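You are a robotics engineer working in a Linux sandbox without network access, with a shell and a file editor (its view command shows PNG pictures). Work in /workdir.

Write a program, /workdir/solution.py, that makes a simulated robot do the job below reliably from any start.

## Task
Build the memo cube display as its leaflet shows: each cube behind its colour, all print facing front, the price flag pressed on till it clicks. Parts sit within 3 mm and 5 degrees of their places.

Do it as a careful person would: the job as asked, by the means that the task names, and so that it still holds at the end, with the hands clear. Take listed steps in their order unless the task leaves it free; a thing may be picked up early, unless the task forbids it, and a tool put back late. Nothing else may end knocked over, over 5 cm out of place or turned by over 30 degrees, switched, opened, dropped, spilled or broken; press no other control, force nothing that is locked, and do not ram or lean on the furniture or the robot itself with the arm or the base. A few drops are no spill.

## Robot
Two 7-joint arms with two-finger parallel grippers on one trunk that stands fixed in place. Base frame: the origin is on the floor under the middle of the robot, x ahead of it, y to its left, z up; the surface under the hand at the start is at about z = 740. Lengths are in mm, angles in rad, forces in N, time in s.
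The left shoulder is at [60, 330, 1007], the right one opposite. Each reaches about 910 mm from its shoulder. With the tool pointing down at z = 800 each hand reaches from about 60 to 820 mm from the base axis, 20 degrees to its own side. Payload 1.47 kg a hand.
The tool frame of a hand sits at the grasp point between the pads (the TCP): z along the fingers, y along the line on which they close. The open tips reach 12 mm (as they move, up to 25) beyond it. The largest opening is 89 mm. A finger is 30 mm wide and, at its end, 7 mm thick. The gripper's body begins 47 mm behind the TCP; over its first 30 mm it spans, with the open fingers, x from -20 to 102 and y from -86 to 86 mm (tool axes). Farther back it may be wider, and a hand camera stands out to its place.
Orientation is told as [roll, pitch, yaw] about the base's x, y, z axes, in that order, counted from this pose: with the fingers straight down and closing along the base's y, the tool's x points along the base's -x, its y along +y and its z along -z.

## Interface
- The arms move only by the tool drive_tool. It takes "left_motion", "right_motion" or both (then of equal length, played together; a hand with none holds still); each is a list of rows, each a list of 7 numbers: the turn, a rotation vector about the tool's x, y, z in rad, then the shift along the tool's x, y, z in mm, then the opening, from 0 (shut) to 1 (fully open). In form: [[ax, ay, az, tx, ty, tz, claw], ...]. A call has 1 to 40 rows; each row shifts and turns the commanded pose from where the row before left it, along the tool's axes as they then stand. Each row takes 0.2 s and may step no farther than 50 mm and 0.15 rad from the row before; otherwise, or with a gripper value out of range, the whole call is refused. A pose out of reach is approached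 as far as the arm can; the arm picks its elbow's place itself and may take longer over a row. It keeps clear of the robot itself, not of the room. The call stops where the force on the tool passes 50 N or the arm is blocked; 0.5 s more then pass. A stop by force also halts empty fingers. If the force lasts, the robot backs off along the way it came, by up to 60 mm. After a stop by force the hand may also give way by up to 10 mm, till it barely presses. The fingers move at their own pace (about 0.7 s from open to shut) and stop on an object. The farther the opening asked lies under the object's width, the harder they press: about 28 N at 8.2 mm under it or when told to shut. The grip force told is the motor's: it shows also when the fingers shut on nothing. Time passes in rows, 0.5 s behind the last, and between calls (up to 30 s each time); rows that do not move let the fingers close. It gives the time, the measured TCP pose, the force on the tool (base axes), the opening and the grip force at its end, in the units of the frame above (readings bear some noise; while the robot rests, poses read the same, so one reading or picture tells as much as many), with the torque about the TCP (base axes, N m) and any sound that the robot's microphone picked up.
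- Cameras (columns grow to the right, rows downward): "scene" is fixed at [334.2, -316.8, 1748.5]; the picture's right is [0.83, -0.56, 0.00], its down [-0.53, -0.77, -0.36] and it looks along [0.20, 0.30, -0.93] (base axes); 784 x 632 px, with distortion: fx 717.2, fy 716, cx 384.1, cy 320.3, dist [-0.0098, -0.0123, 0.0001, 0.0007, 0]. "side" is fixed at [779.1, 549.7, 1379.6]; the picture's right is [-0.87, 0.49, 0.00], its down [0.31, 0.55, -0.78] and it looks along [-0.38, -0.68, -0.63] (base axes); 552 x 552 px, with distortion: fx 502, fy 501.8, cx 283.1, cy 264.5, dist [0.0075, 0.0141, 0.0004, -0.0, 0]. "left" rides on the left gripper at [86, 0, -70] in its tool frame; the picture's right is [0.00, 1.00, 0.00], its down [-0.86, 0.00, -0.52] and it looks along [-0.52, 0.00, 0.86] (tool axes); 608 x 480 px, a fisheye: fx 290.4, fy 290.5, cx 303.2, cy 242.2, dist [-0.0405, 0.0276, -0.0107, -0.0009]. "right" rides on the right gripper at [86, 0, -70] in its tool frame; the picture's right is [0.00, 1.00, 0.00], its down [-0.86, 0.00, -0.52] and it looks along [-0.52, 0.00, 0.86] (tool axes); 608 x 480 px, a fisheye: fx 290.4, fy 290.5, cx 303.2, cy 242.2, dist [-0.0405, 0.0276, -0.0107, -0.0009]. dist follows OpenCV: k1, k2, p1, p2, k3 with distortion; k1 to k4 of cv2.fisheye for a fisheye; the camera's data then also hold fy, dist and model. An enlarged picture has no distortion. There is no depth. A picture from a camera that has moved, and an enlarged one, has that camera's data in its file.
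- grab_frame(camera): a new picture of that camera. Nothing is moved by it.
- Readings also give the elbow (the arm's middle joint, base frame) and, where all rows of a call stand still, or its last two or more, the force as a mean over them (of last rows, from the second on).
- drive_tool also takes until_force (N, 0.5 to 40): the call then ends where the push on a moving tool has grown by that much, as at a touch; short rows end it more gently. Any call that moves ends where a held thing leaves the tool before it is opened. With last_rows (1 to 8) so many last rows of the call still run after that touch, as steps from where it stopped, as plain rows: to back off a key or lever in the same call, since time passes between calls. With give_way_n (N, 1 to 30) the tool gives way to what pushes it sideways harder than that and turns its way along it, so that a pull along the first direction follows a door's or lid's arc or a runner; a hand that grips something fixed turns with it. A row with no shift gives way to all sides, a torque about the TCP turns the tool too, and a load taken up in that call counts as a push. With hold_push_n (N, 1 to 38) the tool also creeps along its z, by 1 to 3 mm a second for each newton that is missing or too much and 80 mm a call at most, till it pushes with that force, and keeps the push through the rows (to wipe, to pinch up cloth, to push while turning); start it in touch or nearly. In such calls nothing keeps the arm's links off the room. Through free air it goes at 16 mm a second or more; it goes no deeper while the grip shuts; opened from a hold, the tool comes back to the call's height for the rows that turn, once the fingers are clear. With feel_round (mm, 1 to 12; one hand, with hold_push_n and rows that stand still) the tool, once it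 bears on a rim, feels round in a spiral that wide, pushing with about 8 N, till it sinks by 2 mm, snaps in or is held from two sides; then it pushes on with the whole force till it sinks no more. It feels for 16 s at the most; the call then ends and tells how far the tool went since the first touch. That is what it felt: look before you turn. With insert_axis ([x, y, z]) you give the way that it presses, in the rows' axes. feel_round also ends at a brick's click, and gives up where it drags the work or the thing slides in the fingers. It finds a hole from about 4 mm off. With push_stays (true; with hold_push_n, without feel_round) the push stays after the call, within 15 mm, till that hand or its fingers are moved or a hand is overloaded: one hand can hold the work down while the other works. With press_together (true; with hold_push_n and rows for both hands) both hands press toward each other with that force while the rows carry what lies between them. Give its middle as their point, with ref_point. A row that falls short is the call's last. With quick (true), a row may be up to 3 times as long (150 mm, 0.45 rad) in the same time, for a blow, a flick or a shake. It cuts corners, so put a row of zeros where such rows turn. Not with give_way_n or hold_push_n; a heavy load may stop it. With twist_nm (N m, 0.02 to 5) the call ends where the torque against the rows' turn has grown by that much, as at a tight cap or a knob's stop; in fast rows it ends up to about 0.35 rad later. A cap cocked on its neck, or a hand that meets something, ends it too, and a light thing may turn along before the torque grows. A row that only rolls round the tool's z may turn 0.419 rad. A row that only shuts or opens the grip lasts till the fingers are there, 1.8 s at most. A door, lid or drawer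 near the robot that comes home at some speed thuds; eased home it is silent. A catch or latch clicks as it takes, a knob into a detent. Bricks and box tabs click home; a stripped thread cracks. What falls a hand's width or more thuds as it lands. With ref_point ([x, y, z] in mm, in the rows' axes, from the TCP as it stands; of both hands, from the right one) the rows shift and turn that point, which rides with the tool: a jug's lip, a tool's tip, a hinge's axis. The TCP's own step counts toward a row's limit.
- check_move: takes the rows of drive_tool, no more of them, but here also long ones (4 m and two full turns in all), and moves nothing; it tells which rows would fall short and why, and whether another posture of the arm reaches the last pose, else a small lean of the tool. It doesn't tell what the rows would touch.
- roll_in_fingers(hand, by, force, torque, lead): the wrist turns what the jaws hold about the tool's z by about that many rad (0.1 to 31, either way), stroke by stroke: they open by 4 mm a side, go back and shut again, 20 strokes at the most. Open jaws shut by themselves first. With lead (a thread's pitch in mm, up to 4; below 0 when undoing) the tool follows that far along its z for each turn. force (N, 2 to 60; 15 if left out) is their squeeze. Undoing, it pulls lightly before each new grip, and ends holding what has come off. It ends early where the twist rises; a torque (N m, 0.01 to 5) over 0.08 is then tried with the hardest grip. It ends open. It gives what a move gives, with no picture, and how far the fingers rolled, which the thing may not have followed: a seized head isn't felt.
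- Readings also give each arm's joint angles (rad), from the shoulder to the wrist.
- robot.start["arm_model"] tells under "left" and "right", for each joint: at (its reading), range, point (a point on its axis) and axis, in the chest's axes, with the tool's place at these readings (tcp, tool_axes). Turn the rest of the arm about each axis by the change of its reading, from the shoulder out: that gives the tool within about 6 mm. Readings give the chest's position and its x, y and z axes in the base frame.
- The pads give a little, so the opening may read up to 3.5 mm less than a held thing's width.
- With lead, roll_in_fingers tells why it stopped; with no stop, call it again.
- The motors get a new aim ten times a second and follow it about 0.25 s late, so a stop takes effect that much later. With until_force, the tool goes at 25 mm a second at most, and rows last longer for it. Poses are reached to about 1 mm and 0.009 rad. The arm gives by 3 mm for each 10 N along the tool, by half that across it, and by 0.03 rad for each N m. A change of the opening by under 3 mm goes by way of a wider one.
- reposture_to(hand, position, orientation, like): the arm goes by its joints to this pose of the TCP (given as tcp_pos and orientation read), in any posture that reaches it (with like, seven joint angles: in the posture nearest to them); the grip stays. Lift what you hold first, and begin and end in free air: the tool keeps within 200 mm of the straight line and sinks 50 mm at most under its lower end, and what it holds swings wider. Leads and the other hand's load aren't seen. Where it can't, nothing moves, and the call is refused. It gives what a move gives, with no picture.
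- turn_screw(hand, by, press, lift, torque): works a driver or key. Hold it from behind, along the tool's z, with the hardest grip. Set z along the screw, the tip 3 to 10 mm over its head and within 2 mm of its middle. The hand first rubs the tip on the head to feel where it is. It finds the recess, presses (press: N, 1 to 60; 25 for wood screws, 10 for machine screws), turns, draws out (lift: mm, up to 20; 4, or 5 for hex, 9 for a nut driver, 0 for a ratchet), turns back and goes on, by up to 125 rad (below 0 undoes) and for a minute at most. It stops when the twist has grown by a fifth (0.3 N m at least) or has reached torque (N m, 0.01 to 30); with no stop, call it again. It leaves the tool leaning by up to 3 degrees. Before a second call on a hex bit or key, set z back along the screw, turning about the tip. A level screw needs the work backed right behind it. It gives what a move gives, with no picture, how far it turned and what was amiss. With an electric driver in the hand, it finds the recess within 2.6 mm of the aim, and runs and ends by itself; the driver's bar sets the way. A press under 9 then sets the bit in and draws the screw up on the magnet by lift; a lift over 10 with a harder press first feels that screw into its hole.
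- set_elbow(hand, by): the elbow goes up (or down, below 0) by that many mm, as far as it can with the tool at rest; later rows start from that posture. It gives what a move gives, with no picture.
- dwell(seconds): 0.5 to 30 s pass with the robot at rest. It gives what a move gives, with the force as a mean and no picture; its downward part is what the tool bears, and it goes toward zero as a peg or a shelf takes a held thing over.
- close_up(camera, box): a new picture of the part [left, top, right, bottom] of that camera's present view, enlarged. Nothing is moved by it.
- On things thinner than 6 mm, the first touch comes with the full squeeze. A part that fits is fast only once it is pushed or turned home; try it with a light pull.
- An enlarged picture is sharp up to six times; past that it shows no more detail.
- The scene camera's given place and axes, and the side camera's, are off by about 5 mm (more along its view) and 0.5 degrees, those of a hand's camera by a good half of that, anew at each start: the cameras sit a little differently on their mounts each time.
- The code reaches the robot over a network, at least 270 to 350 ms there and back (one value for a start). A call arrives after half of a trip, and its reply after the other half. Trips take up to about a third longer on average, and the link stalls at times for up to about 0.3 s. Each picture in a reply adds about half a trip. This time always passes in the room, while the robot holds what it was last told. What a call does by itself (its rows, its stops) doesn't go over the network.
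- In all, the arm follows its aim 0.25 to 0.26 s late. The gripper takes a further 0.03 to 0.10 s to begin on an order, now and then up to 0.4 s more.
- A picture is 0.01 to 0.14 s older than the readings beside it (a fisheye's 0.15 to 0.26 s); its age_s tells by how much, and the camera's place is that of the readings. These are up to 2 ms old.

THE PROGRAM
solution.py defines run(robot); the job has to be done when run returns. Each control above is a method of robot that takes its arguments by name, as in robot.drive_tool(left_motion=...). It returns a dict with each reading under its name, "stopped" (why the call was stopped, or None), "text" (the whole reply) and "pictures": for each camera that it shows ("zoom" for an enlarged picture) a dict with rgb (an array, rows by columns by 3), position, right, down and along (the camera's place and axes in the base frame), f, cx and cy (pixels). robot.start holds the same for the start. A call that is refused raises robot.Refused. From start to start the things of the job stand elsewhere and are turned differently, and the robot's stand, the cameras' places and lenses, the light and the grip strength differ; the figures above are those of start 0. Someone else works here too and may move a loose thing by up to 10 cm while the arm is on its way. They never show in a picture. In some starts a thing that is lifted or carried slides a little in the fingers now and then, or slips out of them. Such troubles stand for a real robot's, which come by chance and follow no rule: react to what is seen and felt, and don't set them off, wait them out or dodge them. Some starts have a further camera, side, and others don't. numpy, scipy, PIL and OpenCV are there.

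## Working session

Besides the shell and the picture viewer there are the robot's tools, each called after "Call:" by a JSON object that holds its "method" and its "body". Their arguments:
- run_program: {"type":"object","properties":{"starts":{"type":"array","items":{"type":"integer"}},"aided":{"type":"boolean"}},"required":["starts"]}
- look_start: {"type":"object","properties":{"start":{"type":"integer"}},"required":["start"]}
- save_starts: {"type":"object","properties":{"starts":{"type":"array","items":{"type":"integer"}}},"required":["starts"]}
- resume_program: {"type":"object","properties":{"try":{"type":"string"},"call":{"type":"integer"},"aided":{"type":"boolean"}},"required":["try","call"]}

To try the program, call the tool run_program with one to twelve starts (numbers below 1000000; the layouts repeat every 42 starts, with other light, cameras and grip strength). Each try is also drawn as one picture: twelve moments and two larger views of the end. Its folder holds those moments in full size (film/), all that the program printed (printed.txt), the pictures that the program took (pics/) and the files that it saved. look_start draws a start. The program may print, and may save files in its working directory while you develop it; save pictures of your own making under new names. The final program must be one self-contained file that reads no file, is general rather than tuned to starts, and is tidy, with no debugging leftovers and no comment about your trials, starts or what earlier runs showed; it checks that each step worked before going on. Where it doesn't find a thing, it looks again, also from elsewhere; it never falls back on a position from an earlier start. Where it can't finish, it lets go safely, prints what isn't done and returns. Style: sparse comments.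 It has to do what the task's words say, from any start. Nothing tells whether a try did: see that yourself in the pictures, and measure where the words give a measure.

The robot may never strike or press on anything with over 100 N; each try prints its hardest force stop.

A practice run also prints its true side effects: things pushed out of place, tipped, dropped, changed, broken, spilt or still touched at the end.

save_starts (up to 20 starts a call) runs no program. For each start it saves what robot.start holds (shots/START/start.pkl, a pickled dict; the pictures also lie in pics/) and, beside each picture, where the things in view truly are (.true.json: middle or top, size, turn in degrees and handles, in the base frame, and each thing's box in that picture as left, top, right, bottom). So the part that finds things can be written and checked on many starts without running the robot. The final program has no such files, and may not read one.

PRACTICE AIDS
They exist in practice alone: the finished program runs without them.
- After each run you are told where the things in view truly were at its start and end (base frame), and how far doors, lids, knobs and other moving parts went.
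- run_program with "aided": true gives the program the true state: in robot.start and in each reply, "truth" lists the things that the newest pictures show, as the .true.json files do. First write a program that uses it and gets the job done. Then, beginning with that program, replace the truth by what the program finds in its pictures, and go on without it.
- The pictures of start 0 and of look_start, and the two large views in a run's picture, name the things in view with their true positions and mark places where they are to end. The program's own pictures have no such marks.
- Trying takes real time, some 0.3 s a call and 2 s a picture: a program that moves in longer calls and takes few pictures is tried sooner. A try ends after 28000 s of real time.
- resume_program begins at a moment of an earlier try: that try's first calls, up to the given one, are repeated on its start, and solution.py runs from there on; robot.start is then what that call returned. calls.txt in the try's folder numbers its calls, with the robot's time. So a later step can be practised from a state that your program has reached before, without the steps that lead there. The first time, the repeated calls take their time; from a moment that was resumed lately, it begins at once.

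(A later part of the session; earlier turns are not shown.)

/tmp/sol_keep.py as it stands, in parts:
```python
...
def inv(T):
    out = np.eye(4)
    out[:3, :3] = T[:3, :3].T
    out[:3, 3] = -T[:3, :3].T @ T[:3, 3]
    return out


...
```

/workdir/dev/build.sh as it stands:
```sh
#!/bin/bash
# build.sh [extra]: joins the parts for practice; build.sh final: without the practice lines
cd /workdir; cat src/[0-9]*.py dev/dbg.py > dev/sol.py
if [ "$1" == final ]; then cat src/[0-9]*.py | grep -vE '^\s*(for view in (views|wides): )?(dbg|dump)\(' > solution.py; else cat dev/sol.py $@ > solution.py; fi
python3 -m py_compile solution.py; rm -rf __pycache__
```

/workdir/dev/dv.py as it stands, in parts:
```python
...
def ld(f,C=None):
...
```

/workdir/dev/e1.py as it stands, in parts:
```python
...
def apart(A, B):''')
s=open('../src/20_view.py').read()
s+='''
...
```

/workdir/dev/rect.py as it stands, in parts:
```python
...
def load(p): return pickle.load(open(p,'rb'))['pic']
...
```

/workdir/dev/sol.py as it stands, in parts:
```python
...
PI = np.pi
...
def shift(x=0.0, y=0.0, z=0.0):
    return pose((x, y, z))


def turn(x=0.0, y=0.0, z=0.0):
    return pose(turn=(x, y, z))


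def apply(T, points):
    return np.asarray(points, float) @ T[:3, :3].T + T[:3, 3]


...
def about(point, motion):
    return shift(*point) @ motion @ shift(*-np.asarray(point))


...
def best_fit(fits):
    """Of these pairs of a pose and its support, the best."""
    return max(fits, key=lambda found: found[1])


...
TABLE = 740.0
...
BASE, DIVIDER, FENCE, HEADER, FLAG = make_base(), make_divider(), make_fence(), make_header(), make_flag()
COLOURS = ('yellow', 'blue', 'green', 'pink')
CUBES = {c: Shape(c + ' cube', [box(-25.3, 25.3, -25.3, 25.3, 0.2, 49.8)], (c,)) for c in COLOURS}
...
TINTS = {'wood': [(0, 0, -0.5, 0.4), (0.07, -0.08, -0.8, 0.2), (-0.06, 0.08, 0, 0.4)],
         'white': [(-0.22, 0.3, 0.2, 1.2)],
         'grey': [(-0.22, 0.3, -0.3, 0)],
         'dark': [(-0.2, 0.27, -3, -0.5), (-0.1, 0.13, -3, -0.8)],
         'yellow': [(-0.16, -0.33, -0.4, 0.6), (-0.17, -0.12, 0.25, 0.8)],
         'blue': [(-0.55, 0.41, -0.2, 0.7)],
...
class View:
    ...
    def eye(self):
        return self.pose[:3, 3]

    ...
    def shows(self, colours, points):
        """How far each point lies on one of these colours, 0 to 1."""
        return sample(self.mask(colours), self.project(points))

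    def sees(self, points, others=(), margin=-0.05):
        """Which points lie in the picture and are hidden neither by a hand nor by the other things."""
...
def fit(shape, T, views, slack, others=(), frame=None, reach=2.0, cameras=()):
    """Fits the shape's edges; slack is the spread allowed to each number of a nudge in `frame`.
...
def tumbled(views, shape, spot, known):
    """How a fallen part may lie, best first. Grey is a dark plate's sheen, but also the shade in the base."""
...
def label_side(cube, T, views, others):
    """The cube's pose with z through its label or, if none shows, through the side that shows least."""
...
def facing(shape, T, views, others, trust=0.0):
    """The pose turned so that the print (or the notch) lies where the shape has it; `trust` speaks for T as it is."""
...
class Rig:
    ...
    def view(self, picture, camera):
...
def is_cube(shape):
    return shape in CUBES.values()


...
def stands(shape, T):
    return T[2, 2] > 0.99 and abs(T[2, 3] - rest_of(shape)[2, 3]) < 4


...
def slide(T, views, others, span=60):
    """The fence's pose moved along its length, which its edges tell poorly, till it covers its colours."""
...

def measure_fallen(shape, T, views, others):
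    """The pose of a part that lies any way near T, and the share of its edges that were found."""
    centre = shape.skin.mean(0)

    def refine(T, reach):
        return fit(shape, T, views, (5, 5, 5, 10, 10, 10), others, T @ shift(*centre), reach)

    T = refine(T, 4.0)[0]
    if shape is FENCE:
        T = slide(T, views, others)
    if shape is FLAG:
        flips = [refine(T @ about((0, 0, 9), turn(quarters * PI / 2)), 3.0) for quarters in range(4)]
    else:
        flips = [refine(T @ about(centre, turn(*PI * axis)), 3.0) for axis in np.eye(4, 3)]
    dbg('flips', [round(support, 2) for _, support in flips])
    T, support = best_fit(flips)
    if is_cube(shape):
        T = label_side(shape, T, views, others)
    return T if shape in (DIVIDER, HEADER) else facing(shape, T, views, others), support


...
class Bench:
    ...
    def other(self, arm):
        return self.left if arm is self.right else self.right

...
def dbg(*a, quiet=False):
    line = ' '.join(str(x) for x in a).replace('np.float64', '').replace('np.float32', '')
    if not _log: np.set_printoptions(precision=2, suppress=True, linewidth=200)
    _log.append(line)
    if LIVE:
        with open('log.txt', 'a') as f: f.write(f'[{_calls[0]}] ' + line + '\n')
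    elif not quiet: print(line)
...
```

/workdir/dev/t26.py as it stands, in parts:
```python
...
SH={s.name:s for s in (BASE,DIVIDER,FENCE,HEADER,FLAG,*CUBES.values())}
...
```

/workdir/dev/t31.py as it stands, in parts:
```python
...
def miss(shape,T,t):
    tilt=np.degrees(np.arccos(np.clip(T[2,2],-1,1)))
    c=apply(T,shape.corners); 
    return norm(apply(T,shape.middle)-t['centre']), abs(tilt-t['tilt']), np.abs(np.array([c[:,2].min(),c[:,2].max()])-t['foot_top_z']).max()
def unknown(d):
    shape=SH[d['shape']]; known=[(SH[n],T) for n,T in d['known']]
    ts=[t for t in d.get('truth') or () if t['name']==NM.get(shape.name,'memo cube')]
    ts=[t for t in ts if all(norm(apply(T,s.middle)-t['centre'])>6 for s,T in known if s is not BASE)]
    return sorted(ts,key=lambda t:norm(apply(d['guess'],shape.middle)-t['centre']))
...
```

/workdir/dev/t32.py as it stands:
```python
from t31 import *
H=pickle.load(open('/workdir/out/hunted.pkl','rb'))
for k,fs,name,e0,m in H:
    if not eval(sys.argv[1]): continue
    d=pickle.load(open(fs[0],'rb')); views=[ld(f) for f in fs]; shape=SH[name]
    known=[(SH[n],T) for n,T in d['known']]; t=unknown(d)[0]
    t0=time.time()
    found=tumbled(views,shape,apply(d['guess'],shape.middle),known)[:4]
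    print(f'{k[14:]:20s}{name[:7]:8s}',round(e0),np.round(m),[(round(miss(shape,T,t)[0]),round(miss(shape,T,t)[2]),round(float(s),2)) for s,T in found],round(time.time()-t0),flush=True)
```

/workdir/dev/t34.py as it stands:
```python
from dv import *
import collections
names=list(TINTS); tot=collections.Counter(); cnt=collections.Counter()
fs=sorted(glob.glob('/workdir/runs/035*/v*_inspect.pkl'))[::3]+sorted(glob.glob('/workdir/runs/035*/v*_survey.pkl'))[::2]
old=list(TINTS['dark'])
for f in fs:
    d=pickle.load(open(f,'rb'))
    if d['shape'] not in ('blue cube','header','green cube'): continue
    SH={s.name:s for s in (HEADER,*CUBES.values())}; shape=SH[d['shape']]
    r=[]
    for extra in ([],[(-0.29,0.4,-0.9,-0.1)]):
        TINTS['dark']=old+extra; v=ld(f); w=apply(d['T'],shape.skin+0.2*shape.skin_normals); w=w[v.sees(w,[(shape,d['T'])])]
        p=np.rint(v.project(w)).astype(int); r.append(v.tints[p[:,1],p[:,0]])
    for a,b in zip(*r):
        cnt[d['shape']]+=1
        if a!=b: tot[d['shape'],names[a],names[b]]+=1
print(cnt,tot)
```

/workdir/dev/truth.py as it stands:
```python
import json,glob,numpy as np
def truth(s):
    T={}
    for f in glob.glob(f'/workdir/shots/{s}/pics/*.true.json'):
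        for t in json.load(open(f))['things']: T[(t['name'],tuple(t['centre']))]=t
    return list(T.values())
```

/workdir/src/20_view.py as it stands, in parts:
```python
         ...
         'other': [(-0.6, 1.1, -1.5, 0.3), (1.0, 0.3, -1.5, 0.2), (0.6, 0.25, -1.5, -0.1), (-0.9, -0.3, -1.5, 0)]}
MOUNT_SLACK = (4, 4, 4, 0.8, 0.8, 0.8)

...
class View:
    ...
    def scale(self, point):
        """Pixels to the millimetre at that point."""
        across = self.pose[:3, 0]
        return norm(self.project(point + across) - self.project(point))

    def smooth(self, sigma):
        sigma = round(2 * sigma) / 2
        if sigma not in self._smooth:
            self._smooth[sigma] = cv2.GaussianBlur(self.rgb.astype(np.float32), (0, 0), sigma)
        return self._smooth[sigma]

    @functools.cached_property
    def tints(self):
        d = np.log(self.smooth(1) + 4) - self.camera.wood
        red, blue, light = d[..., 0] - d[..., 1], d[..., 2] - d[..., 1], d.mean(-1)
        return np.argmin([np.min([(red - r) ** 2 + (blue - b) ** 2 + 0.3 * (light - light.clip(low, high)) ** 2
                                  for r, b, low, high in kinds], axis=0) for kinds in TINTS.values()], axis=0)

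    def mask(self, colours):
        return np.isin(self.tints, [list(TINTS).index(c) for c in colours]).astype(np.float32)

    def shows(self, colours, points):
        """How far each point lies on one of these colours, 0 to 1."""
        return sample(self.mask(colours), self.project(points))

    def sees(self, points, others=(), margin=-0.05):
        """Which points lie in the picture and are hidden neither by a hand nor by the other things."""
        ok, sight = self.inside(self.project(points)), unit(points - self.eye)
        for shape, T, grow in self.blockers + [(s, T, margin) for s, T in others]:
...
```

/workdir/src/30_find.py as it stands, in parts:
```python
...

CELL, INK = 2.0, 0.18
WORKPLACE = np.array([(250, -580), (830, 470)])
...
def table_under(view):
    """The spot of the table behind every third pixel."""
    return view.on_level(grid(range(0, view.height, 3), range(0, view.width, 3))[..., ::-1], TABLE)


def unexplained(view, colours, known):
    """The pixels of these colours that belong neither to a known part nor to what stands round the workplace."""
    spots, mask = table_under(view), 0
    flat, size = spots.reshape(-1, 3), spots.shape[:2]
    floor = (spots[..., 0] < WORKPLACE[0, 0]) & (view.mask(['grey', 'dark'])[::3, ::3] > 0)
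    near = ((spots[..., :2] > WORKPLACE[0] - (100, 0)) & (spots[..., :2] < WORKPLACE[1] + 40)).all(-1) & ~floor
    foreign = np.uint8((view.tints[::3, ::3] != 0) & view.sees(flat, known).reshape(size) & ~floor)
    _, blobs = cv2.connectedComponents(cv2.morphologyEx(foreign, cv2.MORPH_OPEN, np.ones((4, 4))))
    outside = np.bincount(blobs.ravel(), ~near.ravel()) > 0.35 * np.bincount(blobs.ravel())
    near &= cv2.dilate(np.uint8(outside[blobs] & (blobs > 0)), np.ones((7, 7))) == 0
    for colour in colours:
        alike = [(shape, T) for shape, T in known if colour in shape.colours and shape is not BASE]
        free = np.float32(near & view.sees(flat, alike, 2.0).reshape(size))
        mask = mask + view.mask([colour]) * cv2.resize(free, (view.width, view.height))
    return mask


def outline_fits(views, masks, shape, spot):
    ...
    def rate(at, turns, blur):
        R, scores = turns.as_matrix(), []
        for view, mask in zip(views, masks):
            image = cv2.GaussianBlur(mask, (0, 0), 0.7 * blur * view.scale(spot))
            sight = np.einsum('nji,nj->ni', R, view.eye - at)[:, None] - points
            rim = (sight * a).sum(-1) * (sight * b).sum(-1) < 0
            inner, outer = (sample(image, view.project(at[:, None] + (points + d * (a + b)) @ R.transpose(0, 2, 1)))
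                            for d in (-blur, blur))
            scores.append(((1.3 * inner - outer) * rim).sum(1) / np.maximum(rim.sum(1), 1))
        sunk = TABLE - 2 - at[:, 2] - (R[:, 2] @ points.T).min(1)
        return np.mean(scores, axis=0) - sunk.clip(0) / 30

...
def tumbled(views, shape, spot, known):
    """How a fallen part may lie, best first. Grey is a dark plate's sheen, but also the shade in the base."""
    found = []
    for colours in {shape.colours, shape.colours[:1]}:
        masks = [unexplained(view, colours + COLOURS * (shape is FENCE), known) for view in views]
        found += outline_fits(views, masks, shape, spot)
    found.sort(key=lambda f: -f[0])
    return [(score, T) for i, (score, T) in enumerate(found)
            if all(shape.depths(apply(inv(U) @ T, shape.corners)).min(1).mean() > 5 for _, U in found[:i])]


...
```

```bash
cd /workdir/dev && cat >> t34.py <<'E'
for f in sorted(glob.glob('/workdir/runs/03[05]*/v*_inspect.pkl')+glob.glob('/workdir/runs/02[6-9]*/v*_inspect.pkl')):
    d=pickle.load(open(f,'rb'))
    if d['shape']!='blue cube': continue
    shape=CUBES['blue']; r=[]
    for extra in ([],[(-0.29,0.4,-0.9,-0.1)],[(-0.29,0.4,-0.9,-0.25)]):
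        TINTS['dark']=old+extra; v=ld(f); w=apply(d['T'],shape.skin+0.2*shape.skin_normals); w=w[v.sees(w,[(shape,d['T'])])]
        r.append(v.shows(['blue'],w).mean())
    if r[0]-r[1]>0.03: print(f[14:],np.round(r,2))
E
python3 t34.py
```

```text
Counter({'header': 11481, 'green cube': 5519, 'blue cube': 3883}) Counter({('blue cube', 'grey', 'dark'): 313, ('blue cube', 'blue', 'dark'): 147, ('blue cube', 'teal', 'dark'): 132, ('blue cube', 'white', 'dark'): 8, ('header', 'grey', 'dark'): 2, ('green cube', 'grey', 'dark'): 1})
026_start115/v240_082_inspect.pkl [0.6  0.51 0.51]
026_start116/v238_082_inspect.pkl [0.48 0.44 0.45]
026_start116/v238_083_inspect.pkl [0.5  0.36 0.44]
026_start126/v245_082_inspect.pkl [0.35 0.27 0.3 ]
026_start126/v245_083_inspect.pkl [0.68 0.58 0.63]
026_start126/v267_087_inspect.pkl [0.38 0.29 0.35]
026_start126/v267_088_inspect.pkl [0.62 0.56 0.6 ]
026_start128/v246_082_inspect.pkl [0.45 0.33 0.34]
026_start129/v236_082_inspect.pkl [0.69 0.63 0.64]
026_start133/v238_082_inspect.pkl [0.33 0.3  0.33]
026_start133/v238_083_inspect.pkl [0.31 0.27 0.31]
026_start149/v229_083_inspect.pkl [0.6  0.54 0.54]
027_start130/v283_089_inspect.pkl [0.35 0.26 0.28]
027_start130/v309_092_inspect.pkl [0.5  0.44 0.45]
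027_start134/v237_086_inspect.pkl [0.58 0.53 0.56]
027_start135/v234_083_inspect.pkl [0.74 0.66 0.68]
027_start136/v400_132_inspect.pkl [0.31 0.27 0.28]
027_start138/v237_082_inspect.pkl [0.44 0.27 0.32]
027_start138/v237_083_inspect.pkl [0.8  0.75 0.78]
027_start139/v277_090_inspect.pkl [0.64 0.5  0.6 ]
027_start139/v277_091_inspect.pkl [0.32 0.25 0.31]
027_start140/v263_088_inspect.pkl [0.7  0.66 0.69]
027_start141/v236_082_inspect.pkl [0.44 0.31 0.37]
027_start141/v236_083_inspect.pkl [0.42 0.31 0.34]
027_start142/v310_090_inspect.pkl [0.55 0.48 0.53]
027_start142/v310_091_inspect.pkl [0.5  0.41 0.44]
027_start142/v331_096_inspect.pkl [0.59 0.55 0.56]
027_start143/v248_088_inspect.pkl [0.5  0.39 0.45]
027_start144/v242_085_inspect.pkl [0.78 0.66 0.73]
027_start144/v242_086_inspect.pkl [0.77 0.67 0.73]
028_start151/v314_095_inspect.pkl [0.52 0.48 0.51]
028_start151/v342_098_inspect.pkl [0.48 0.43 0.44]
028_start152/v233_082_inspect.pkl [0.29 0.25 0.28]
028_start152/v233_083_inspect.pkl [0.68 0.61 0.64]
028_start153/v249_085_inspect.pkl [0.58 0.45 0.51]
028_start153/v249_086_inspect.pkl [0.36 0.28 0.34]
028_start156/v258_091_inspect.pkl [0.7  0.65 0.67]
028_start158/v265_090_inspect.pkl [0.45 0.39 0.39]
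028_start158/v265_091_inspect.pkl [0.33 0.25 0.25]
028_start159/v237_082_inspect.pkl [0.62 0.51 0.58]
028_start159/v237_083_inspect.pkl [0.47 0.4  0.46]
028_start160/v274_099_inspect.pkl [0.71 0.66 0.69]
028_start161/v232_082_inspect.pkl [0.62 0.55 0.6 ]
028_start161/v232_083_inspect.pkl [0.42 0.33 0.34]
028_start162/v231_082_inspect.pkl [0.36 0.26 0.32]
028_start162/v231_083_inspect.pkl [0.53 0.45 0.47]
029_start157/v271_087_inspect.pkl [0.73 0.67 0.69]
029_start163/v263_086_inspect.pkl [0.3  0.26 0.29]
029_start163/v263_087_inspect.pkl [0.57 0.53 0.55]
029_start164/v271_087_inspect.pkl [0.69 0.6  0.65]
029_start165/v237_085_inspect.pkl [0.6  0.55 0.6 ]
029_start165/v237_086_inspect.pkl [0.38 0.35 0.37]
029_start166/v242_082_inspect.pkl [0.37 0.3  0.31]
029_start166/v242_083_inspect.pkl [0.66 0.6  0.65]
029_start166/v269_086_inspect.pkl [0.48 0.43 0.45]
029_start166/v269_087_inspect.pkl [0.66 0.6  0.65]
029_start166/v401_098_inspect.pkl [0.38 0.34 0.35]
029_start166/v401_099_inspect.pkl [0.46 0.4  0.41]
029_start166/v412_103_inspect.pkl [0.74 0.71 0.73]
029_start167/v243_082_inspect.pkl [0.31 0.24 0.29]
029_start167/v243_083_inspect.pkl [0.65 0.57 0.6 ]
029_start168/v227_083_inspect.pkl [0.67 0.59 0.65]
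029_start170/v284_102_inspect.pkl [0.46 0.42 0.43]
029_start170/v284_103_inspect.pkl [0.36 0.32 0.35]
029_start172/v241_083_inspect.pkl [0.58 0.47 0.47]
029_start173/v247_084_inspect.pkl [0.69 0.57 0.63]
029_start173/v247_085_inspect.pkl [0.55 0.45 0.48]
030_start166/v328_103_inspect.pkl [0.64 0.59 0.62]
030_start166/v353_106_inspect.pkl [0.37 0.33 0.33]
030_start166/v353_107_inspect.pkl [0.64 0.59 0.61]
030_start174/v243_084_inspect.pkl [0.64 0.53 0.57]
030_start175/v240_085_inspect.pkl [0.43 0.36 0.42]
030_start175/v240_086_inspect.pkl [0.47 0.42 0.46]
030_start180/v270_085_inspect.pkl [0.68 0.58 0.62]
030_start181/v305_106_inspect.pkl [0.56 0.37 0.41]
030_start181/v305_107_inspect.pkl [0.28 0.24 0.25]
030_start182/v278_087_inspect.pkl [0.74 0.58 0.63]
030_start183/v236_082_inspect.pkl [0.41 0.33 0.38]
030_start183/v236_083_inspect.pkl [0.45 0.35 0.41]
030_start184/v271_086_inspect.pkl [0.65 0.56 0.62]
030_start184/v271_087_inspect.pkl [0.41 0.36 0.4 ]
035_start185/v363_115_inspect.pkl [0.47 0.37 0.4 ]
035_start186/v370_123_inspect.pkl [0.48 0.42 0.46]
035_start186/v370_124_inspect.pkl [0.69 0.64 0.67]
035_start187/v288_094_inspect.pkl [0.4  0.32 0.39]
035_start188/v458_151_inspect.pkl [0.42 0.38 0.41]
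035_start189/v363_112_inspect.pkl [0.43 0.37 0.39]
035_start189/v363_113_inspect.pkl [0.54 0.45 0.5 ]
035_start189/v383_118_inspect.pkl [0.6  0.5  0.54]
035_start190/v512_153_inspect.pkl [0.34 0.28 0.33]
035_start190/v512_154_inspect.pkl [0.62 0.55 0.61]
035_start192/v1147_404_inspect.pkl [0.28 0.24 0.26]
035_start192/v960_362_inspect.pkl [0.8  0.76 0.8 ]
035_start192/v960_363_inspect.pkl [0.5  0.42 0.49]
035_start193/v446_136_inspect.pkl [0.67 0.59 0.64]
035_start193/v475_139_inspect.pkl [0.47 0.42 0.44]
035_start196/v407_126_inspect.pkl [0.55 0.5  0.54]
```

```bash
cd /workdir && python3 - <<'E'
import re
p='src/20_view.py'; s=open(p).read()
s=s.replace('''    @functools.cached_property
    def tints(self):
        d = np.log(self.smooth(1) + 4) - self.camera.wood
        red, blue, light = d[..., 0] - d[..., 1], d[..., 2] - d[..., 1], d.mean(-1)
        return np.argmin([np.min([(red - r) ** 2 + (blue - b) ** 2 + 0.3 * (light - light.clip(low, high)) ** 2
                                  for r, b, low, high in kinds], axis=0) for kinds in TINTS.values()], axis=0)

    def mask(self, colours):
        return np.isin(self.tints, [list(TINTS).index(c) for c in colours]).astype(np.float32)
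''','''    def unlike(self, tints):
        """For each list of tints, how far each pixel is from the nearest in it (squared)."""
        d = np.log(self.smooth(1) + 4) - self.camera.wood
        red, blue, light = d[..., 0] - d[..., 1], d[..., 2] - d[..., 1], d.mean(-1)
        return [np.min([(red - r) ** 2 + (blue - b) ** 2 + 0.3 * (light - light.clip(low, high)) ** 2
                        for r, b, low, high in kinds], axis=0) for kinds in tints]

    @functools.cached_property
    def tints(self):
        return np.argmin(self.unlike(TINTS.values()), axis=0)

    def mask(self, colours):
        found = np.isin(self.tints, [i for i, name in enumerate(TINTS) if name in colours])
        if 'slate' in colours:
            found |= np.less(*self.unlike([SLATE, TINTS['grey']])) & (self.mask(['grey']) > 0)
        return found.astype(np.float32)
''')
s=s.replace('''MOUNT_SLACK = (4''','''SLATE = [(-0.29, 0.4, -0.9, -0.1)]  # the grey of a dark plate is bluer than the shade in the base
MOUNT_SLACK = (4''')
open(p,'w').write(s)
p='src/30_find.py'; s=open(p).read()
s=s.replace('''    """The pixels of these colours that belong neither to a known part nor to what stands round the workplace."""
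    spots, mask = table_under(view), 0
''','''    """The pixels of these colours in the workplace: 1, or less where a known part of that colour stands."""
    spots, mask = table_under(view), 0
''')
s=s.replace('''    for colour in colours:
        alike = [(shape, T) for shape, T in known if colour in shape.colours and shape is not BASE]
        free = np.float32(near & view.sees(flat, alike, 2.0).reshape(size))
        mask = mask + view.mask([colour]) * cv2.resize(free, (view.width, view.height))
    return mask
''','''    near &= view.sees(flat).reshape(size)
    for group in colours:
        alike = [(shape, T) for shape, T in known if group[0] in shape.colours and shape is not BASE]
        free = np.float32(near * np.where(view.sees(flat, alike, 2.0).reshape(size), 1, NEUTRAL))
        mask = mask + view.mask(group) * cv2.resize(free, (view.width, view.height))
    return mask
''')
s=s.replace('''            image = cv2.GaussianBlur(mask, (0, 0), 0.7 * blur * view.scale(spot))
''','''            images = [cv2.GaussianBlur(np.float32(m), (0, 0), 0.7 * blur * view.scale(spot)) for m in (mask, mask > 0.9)]
''')
s=s.replace('''                            for d in (-blur, blur))''','''                            for image, d in zip(images, (-blur, blur)))''')
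s=s.replace('''    for colours in {shape.colours, shape.colours[:1]}:
        masks = [unexplained(view, colours + COLOURS * (shape is FENCE), known) for view in views]
''','''    for own in [shape.colours] + [('dark', 'slate')] * ('dark' in shape.colours):
        masks = [unexplained(view, [own, *zip(COLOURS * (shape is FENCE))], known) for view in views]
''')
s=s.replace("CELL, INK = 2.0, 0.18","CELL, INK, NEUTRAL = 2.0, 0.18, 0.35")
open(p,'w').write(s)
E
dev/build.sh; cd dev; python3 t32.py "e0<45 and (m[0]>3 or m[1]>8) and k[14:17]>='032' and name in ('divider',)"
```

```text
032_start194/v117   divider  13 [ 6. 29. 16.] [(2, 3, 0.88)] 7
034_start193/v053   divider  34 [ 39. 164.   9.] [(2, 5, 0.83), (15, 19, 0.65), (33, 6, 0.63), (29, 7, 0.63)] 7
034_start193/v059   divider  28 [28. 90. 22.] [(2, 4, 0.8), (6, 7, 0.59), (15, 24, 0.57), (12, 11, 0.57)] 7
034_start193/v124   divider  36 [ 42. 175.   9.] [(1, 3, 0.75), (34, 6, 0.63), (16, 23, 0.62), (33, 18, 0.6)] 7
034_start193/v130   divider  28 [28. 90. 22.] [(3, 5, 0.8), (7, 3, 0.6), (12, 15, 0.58), (28, 22, 0.57)] 7
035_start186/v189   divider  1 [4. 1. 5.] [(3, 4, 1.01)] 7
035_start192/v187   divider  42 [33.  8. 42.] [(41, 56, 0.61), (2, 4, 0.5), (29, 54, 0.5), (32, 55, 0.49)] 7
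035_start194/v155   divider  18 [20. 11. 23.] [(2, 4, 0.84), (4, 33, 0.76), (2, 29, 0.72), (8, 32, 0.69)] 7
035_start194/v269   divider  13 [17.  2. 33.] [(2, 3, 0.8), (5, 34, 0.79), (7, 38, 0.7), (12, 37, 0.66)] 7
035_start194/v281   divider  3 [ 3. 11. 31.] [(2, 4, 0.83), (3, 33, 0.75), (5, 34, 0.7), (10, 40, 0.69)] 7
035_start194/v293   divider  28 [27. 83. 20.] [(2, 4, 0.82), (8, 33, 0.78), (17, 39, 0.7), (9, 38, 0.67)] 7
035_start194/v308   divider  5 [ 5.  8. 22.] [(2, 3, 0.82), (5, 34, 0.78), (6, 35, 0.76), (15, 36, 0.68)] 7
035_start194/v314   divider  14 [13. 18. 33.] [(3, 4, 0.81), (6, 35, 0.78), (9, 37, 0.74), (6, 13, 0.73)] 7
035_start194/v320   divider  5 [ 2. 18. 30.] [(2, 3, 0.8), (6, 35, 0.79), (6, 34, 0.71), (12, 42, 0.68)] 7
035_start194/v332   divider  10 [ 3.  7. 18.] [(2, 3, 0.84), (9, 36, 0.77), (5, 31, 0.69), (9, 35, 0.67)] 7
035_start194/v338   divider  13 [ 3.  1. 13.] [(2, 2, 0.85), (6, 33, 0.77), (11, 39, 0.7), (12, 42, 0.67)] 7
035_start194/v354   divider  10 [ 8.  8. 30.] [(2, 2, 0.81), (6, 34, 0.79), (11, 40, 0.74), (13, 37, 0.69)] 7
035_start194/v406   divider  8 [5. 2. 8.] [(6, 34, 0.8), (2, 3, 0.8), (9, 42, 0.76), (12, 40, 0.69)] 8
```

```bash
cd /workdir && python3 - <<'E'
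p='src/50_ways.py'; s=open(p).read()
s=s[:s.index('def measure_fallen')]+'''def overlap(shape, T, others):
    """The share of a posed shape that would lie in the table or in the other things."""
    core = apply(T, shape.skin - 1.2 * shape.skin_normals)
    depths = [core[:, 2] - TABLE + 1.5] + [other.depths(apply(inv(U), core)).min(1) for other, U in others]
    return np.mean(np.min(depths, axis=0) < -0.5)


def measure_fallen(shape, guess, views, others):
    """The pose of a part that lies any way near the guess, and the share of its edges that were found."""
    centre = shape.skin.mean(0)
    if shape is FLAG:
        flips = [about((0, 0, 9), turn(quarters * PI / 2)) for quarters in range(4)]
    else:
        flips = [about(centre, turn(*PI * axis)) for axis in np.eye(4, 3)]

    def refine(T, reach):
        T, support = fit(shape, T, views, (5, 5, 5, 10, 10, 10), others, T @ shift(*centre), reach)
        return T, support - overlap(shape, T, others)

    def best_way(T):
        T = refine(T, 4.0)[0]
        if shape is FENCE:
            T = slide(T, views, others)
        fits = [refine(T @ flip, 3.0) for flip in flips]
        dbg('flips', [round(support, 2) for _, support in fits])
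        return refine(best_fit(fits)[0], 2.0)

    fits = [best_way(guess)]
    if fits[0][1] < 0.7:
        fits += [best_way(T) for _, T in tumbled(views, shape, apply(guess, centre), others)[:3]]
    T, support = best_fit(fits)
    if is_cube(shape):
        T = label_side(shape, T, views, others)
    return T if shape in (DIVIDER, HEADER) else facing(shape, T, views, others), support
'''
open(p,'w').write(s)
E
dev/build.sh; cd dev; cat > t35.py <<'E'
from t31 import *
import sol
sol.dbg=lambda *a,**k:None
H=pickle.load(open('/workdir/out/hunted.pkl','rb')); tot=collections.Counter()
for i,(k,fs,name,e0,m) in enumerate(H):
    if not eval(sys.argv[1]): continue
    d=pickle.load(open(fs[0],'rb')); views=[ld(f) for f in fs]; shape=SH[name]
    known=[(SH[n],T) for n,T in d['known']]; ts=unknown(d)
    t0=time.time()
    T,s=measure_fallen(shape,d['guess'],views,known)
    n=min((miss(shape,T,t) for t in ts),default=(999,0,0))
    good=n[0]<3 and n[2]<3.5 and n[1]<9
    tot[('good' if good else 'bad', 'accepted' if s>0.5 else 'rejected')]+=1
    if len(sys.argv)>2 or good!=(s>0.5) or not good and e0<45: print(f'{k[14:]:20s}{name[:7]:8s}',round(e0),np.round(m),'->',np.round(n),round(s,2),'' if good else 'BAD',round(time.time()-t0),flush=True)
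print(tot)
E
export OMP_NUM_THREADS=1 OPENBLAS_NUM_THREADS=1; (timeout 570 python3 t35.py "e0<45 and (m[0]>3 or m[1]>8) and k[14:17]>='028' and i%2" all > ../out/b1.txt &  timeout 570 python3 t35.py "e0<45 and (m[0]>3 or m[1]>8) and k[14:17]>='028' and not i%2" all > ../out/b0.txt; wait); sort ../out/b[01].txt
```

```text
028_start157/v263   fence    23 [24. 11.  1.] -> [ 3. 11.  1.] 0.86 BAD 1
028_start157/v289   fence    6 [ 3. 10.  6.] -> [ 4. 10.  6.] 0.79 BAD 1
028_start157/v308   fence    41 [36. 11.  4.] -> [ 3. 11.  1.] 0.75 BAD 8
028_start157/v334   fence    31 [31. 11.  1.] -> [ 3. 11.  1.] 0.81 BAD 0
028_start157/v360   fence    41 [36. 12.  4.] -> [ 4. 12.  4.] 0.68 BAD 7
028_start158/v473   flag     32 [33. 70. 35.] -> [0. 0. 8.] 0.94 BAD 5
032_start194/v117   divider  13 [ 6. 29. 16.] -> [1. 1. 1.] 0.83  8
034_start193/v053   divider  34 [ 39. 164.   9.] -> [2. 0. 1.] 0.86  9
034_start193/v059   divider  28 [28. 90. 22.] -> [2. 1. 2.] 0.81  8
034_start193/v124   divider  36 [ 42. 175.   9.] -> [2. 0. 1.] 0.81  8
034_start193/v130   divider  28 [28. 90. 22.] -> [2. 0. 2.] 0.83  9
035_start186/v189   divider  1 [4. 1. 5.] -> [4. 1. 5.] 0.86 BAD 0
035_start192/v1035  blue cu  3 [ 1. 31.  0.] -> [ 1. 31.  0.] 0.77 BAD 1
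035_start192/v1316  flag     13 [34. 82. 43.] -> [1. 1. 6.] 0.95 BAD 5
035_start192/v1322  flag     10 [34. 69. 46.] -> [1. 1. 6.] 0.87 BAD 5
035_start192/v1353  flag     3 [32. 70. 46.] -> [0. 1. 6.] 0.95 BAD 5
035_start192/v1379  flag     19 [49. 84. 60.] -> [1. 0. 6.] 0.96 BAD 5
035_start192/v1522  flag     2 [32. 71. 45.] -> [0. 0. 6.] 0.8 BAD 5
035_start192/v187   divider  42 [33.  8. 42.] -> [2. 1. 1.] 0.89  8
035_start192/v518   fence    5 [ 4. 28. 10.] -> [1. 1. 0.] 0.76  8
035_start192/v524   fence    32 [45. 60. 74.] -> [1. 2. 1.] 0.78  8
035_start192/v687   fence    38 [44. 47. 75.] -> [1. 3. 1.] 0.72  9
035_start192/v699   fence    5 [ 1. 36. 11.] -> [1. 1. 1.] 0.75  9
035_start192/v820   fence    38 [37. 58. 72.] -> [1. 4. 1.] 0.73  8
035_start194/v155   divider  18 [20. 11. 23.] -> [1. 1. 1.] 0.73  8
035_start194/v269   divider  13 [17.  2. 33.] -> [1. 1. 1.] 0.85  9
035_start194/v281   divider  3 [ 3. 11. 31.] -> [1. 0. 1.] 0.73  9
035_start194/v293   divider  28 [27. 83. 20.] -> [1. 1. 1.] 0.71  9
035_start194/v308   divider  5 [ 5.  8. 22.] -> [1. 0. 1.] 0.85  9
035_start194/v314   divider  14 [13. 18. 33.] -> [1. 1. 1.] 0.84  9
035_start194/v320   divider  5 [ 2. 18. 30.] -> [1. 1. 1.] 0.84  9
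035_start194/v332   divider  10 [ 3.  7. 18.] -> [1. 1. 1.] 0.81  9
035_start194/v338   divider  13 [ 3.  1. 13.] -> [1. 1. 1.] 0.87  9
035_start194/v354   divider  10 [ 8.  8. 30.] -> [1. 0. 1.] 0.77  9
035_start194/v406   divider  8 [5. 2. 8.] -> [2. 1. 2.] 0.83  9
Counter({('good', 'accepted'): 10, ('bad', 'accepted'): 7})
Counter({('good', 'accepted'): 12, ('bad', 'accepted'): 6})
```

```bash
cd /workdir/dev; mkdir -p /tmp/reg && cp sol.py dv.py truth.py t26.py t31.py t35.py /tmp/reg/ && cd /tmp/reg && sed -i 's/good=n\[0\]<3 and n\[2\]<3.5 and n\[1\]<9/good=n[0]<4.6 and n[2]<(9 if shape is FLAG else 6.5)/' t35.py && export OMP_NUM_THREADS=1 OPENBLAS_NUM_THREADS=1 && (nohup python3 t35.py "i%2" > b1.txt 2>&1 & nohup python3 t35.py "not i%2" > b0.txt 2>&1 &) ; cd /workdir; grep -v '  at \|settle\|peck\|survey\|unwound\|elbow' runs/035_start194/log.txt | cut -c1-200 | sed -n 140,215p
```

```text
[440] check 0.8 [ 0.75 -0.79  0.66] [ 0.26  0.33 -0.1 ]
[445] check 0.84 [-0.33  0.02  0.32] [-0.03 -0.05 -0.26]
[446] grip 69.7 27.6 [-0.4  0.2 -0.1] [ 0.1  -0.11  4.7 ] [-0.11 -0.06 -0.06]
[449] through right [ 0.33  0.03 -0.09  2.37  1.75  1.41 -0.84] [ 117.6 -313.4 1298.9]
[450] through right [ 0.31  0.03 -0.07  2.37  1.75  1.41  0.73] [ 123.2 -314.3 1298.4]
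[450] options [((1.0), 'l', [0.0, 0.0, 39.0], (3.0)), ((1.0), 'l', [0.0, 0.0, 39.0], (3.0)), ((4.0), 'l', [4.0, 0.0, 41.0], (3.0))]
[455] shown 0.81 [ 9.6  -1.75 -1.56] [ 0.06 -0.14 -0.08] err [-9.3, 0.2, -0.3] -180 tilt 0
[457] check 0.88 [-0.24 -0.14 -0.01] [ 0.2  -0.    0.02]
[461] check 0.93 [-0.79  0.15 -0.25] [-0.    0.13  0.02]
[462] grip 2.9 24.2 [ 0.6  1.  -1.2] [ 0.01  0.54 -0.05] [-0.05  0.09 -0.14]
[467] through right [ 0.14 -0.24  0.14  2.02  0.03  1.36  0.27] [  38.9 -326.5 1303.8]
[468] carry 880
[469] post 3.9 [ 654. -151.  972.] 2.62 21
[472] base left 0.97 0.95 [ 0.24  0.21 -0.  ] [ 0.01  0.01 -0.06]
[473] base right 0.93 0.97 [-0.39 -0.15 -0.03] [0.   0.01 0.02]
[474] in hand 0.8 [-9.38  0.08  0.87] [0.02 0.31 0.26] err [-0.4, 0.4, 0.2] -180 tilt 0
[474] facing divider [0.2  0.31]
[486] base left 0.98 0.96 [ 0.27  0.34 -0.15] [-0.01 -0.   -0.01]
[487] base right 0.94 0.96 [-0.6  -0.56  0.12] [-0.   -0.02  0.04]
[487] placed 0.73 [-0.35 -0.08  0.09] [-0.05  0.05 -0.25] err [-0.5, -0.7, 0.5] 180 tilt 0
[487] ==== fence 1196
[494] facing fence [0.2  0.37]
[494] inspect fence 0.86 err [0.1, 0.3, 0.1] -0 tilt 0
[494] patches (0, 1, 2, 3) [[0.11, 0.94, 0.54, 0.78], [0.76, 0.08, 0.34, 0.71], [0.26, 0.57, 0.16, 0.66], [0.77, 0.95, 0.8, 0.19]]
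[494]   neighbour header 0.81 err [0.5, -0.8, 0.4] -0 tilt 2
[495] options [((85.3), 'r', [114.0, 0.0, 37.0], (3.0)), ((88.2), 'r', [111.0, 0.0, 37.0], (3.0)), ((98.6), 'r', [116.0, 0.0, 37.0], (3.0))]
[497] check 0.99 [0.12 0.58 0.03] [-0.    0.    0.03]
[498] TROUBLE the right hand met something
[501] ==== fence 1232
[510] facing fence [0.2  0.37]
[510] inspect fence 0.86 err [0.2, 0.5, 0.3] -0 tilt 0
[510] patches (0, 1, 2, 3) [[0.11, 0.94, 0.54, 0.77], [0.75, 0.09, 0.33, 0.7], [0.28, 0.56, 0.15, 0.66], [0.77, 0.95, 0.79, 0.19]]
[510]   neighbour header 0.79 err [0.4, -0.1, 0.5] -0 tilt 4
[511] options [((198.7), 'r', [111.0, 0.0, 37.0], (3.0)), ((199.2), 'r', [116.0, 0.0, 37.0], (3.0)), ((200.4), 'r', [114.0, 0.0, 37.0], (3.0))]
[513] check 0.93 [0.06 0.27 0.01] [-0.  -0.   0.1]
[519] TROUBLE the right hand met something
[524] ==== fence 1281
[533] facing fence [0.2  0.39]
[533] inspect fence 0.87 err [-0.2, 0.6, 0.2] -0 tilt 0
[533] patches (0, 1, 2, 3) [[0.12, 0.95, 0.55, 0.79], [0.75, 0.09, 0.33, 0.7], [0.26, 0.57, 0.16, 0.67], [0.77, 0.96, 0.8, 0.19]]
[533]   neighbour header 0.77 err [-0.2, -0.1, 0.7] -0 tilt 4
[534] options [((185.8), 'r', [114.0, 0.0, 37.0], (3.0)), ((186.9), 'r', [114.0, -0.0, 37.0], (3.0)), ((192.0), 'r', [111.0, -0.0, 37.0], (3.0))]
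[536] check 0.94 [ 0.03 -0.03  0.02] [ 0.   -0.    0.02]
[537] TROUBLE the right hand met something
[540] ==== fence 1319
[549] facing fence [0.2  0.39]
[549] inspect fence 0.85 err [0.3, 0.3, -0.1] -0 tilt 0
[549] patches (0, 1, 2, 3) [[0.11, 0.95, 0.54, 0.78], [0.75, 0.09, 0.33, 0.71], [0.26, 0.58, 0.17, 0.67], [0.78, 0.95, 0.8, 0.18]]
[549]   neighbour header 0.78 err [0.2, -0.7, 0.3] -0 tilt 4
[550] options [((125.1), 'r', [106.0, -0.0, 37.0], (3.0)), ((137.4), 'r', [114.0, -0.0, 37.0], (3.0)), ((147.5), 'r', [111.0, -0.0, 37.0], (3.0))]
[552] check 0.93 [-0.45 -0.03  0.02] [0.01 0.03 0.12]
[557] check 0.95 [-0.92  0.06  0.24] [ 0.15  0.03 -0.02]
[558] grip 2.7 25.2 [-0.1 -0.2  0.7] [ 0.09 -0.31  0.94] [ 0.14 -0.11 -0.26]
[559] carry 899
[561] post 1.2 [ 566.  195. 1021.] -1.83 26
[563] base right 0.97 0.9 [-0.89 -0.47  0.05] [-0.03  0.01  0.03]
[564] base left 0.92 0.81 [ 0.91 -0.11 -0.18] [-0.01  0.02 -0.07]
[565] in hand 0.77 [ 0.49 -0.37  0.21] [ 0.26 -0.17 -0.04] err [0.9, -0.0, 0.1] -0 tilt 0
[565] facing fence [0.44 0.2 ]
[565] patches (0, 1, 2, 3) [[0.15, 0.98, 0.57, 0.85], [0.81, 0.03, 0.38, 0.75], [0.27, 0.57, 0.16, 0.66], [0.78, 0.95, 0.79, 0.18]]
[579] base right 0.92 0.87 [-0.08  0.19 -0.15] [ 0.02 -0.03 -0.03]
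[580] base left 0.95 0.9 [ 0.77 -0.43  0.15] [ 0.04  0.02 -0.1 ]
[581] in hand 0.84 [-0.26  0.2   0.38] [0.26 0.2  0.1 ] err [0.4, 0.5, 0.9] 0 tilt 1
[581] ends [[-113.8, -1.3, 22.9], [112.1, -0.2, 17.3]]
[581] TROUBLE the fence rests on a wall
[581] carry 817
[583] base right 0.96 0.9 [-0.04  0.03  0.07] [-0.03  0.01  0.06]
[584] base left 0.92 0.78 [ 0.99 -0.27 -0.13] [ 0.01  0.03 -0.08]
[585] in hand 0.86 [-0.1  -0.03 -0.13] [ 0.22 -0.17 -0.14] err [1.0, -0.1, 0.4] -1 tilt 0
[585] facing fence [0.43 0.2 ]
[585] patches (0, 1, 2, 3) [[0.16, 1.0, 0.59, 0.84], [0.81, 0.02, 0.39, 0.76], [0.29, 0.55, 0.14, 0.66], [0.8, 0.96, 0.82, 0.18]]
[595] base right 0.91 0.87 [-0.02  0.45 -0.01] [ 0.03 -0.05 -0.12]
[596] base left 0.95 0.91 [ 0.88 -0.79  0.14] [ 0.05  0.05 -0.02]
[597] in hand 0.88 [-0.12  0.43  0.41] [0.26 0.21 0.15] err [0.5, -0.4, 0.3] -0 tilt 1
[597] ends [[-112.8, -0.4, 21.4], [113.1, -0.0, 17.5]]
[601] press 10.8 [ 0.3 -0.5  1.9]
```

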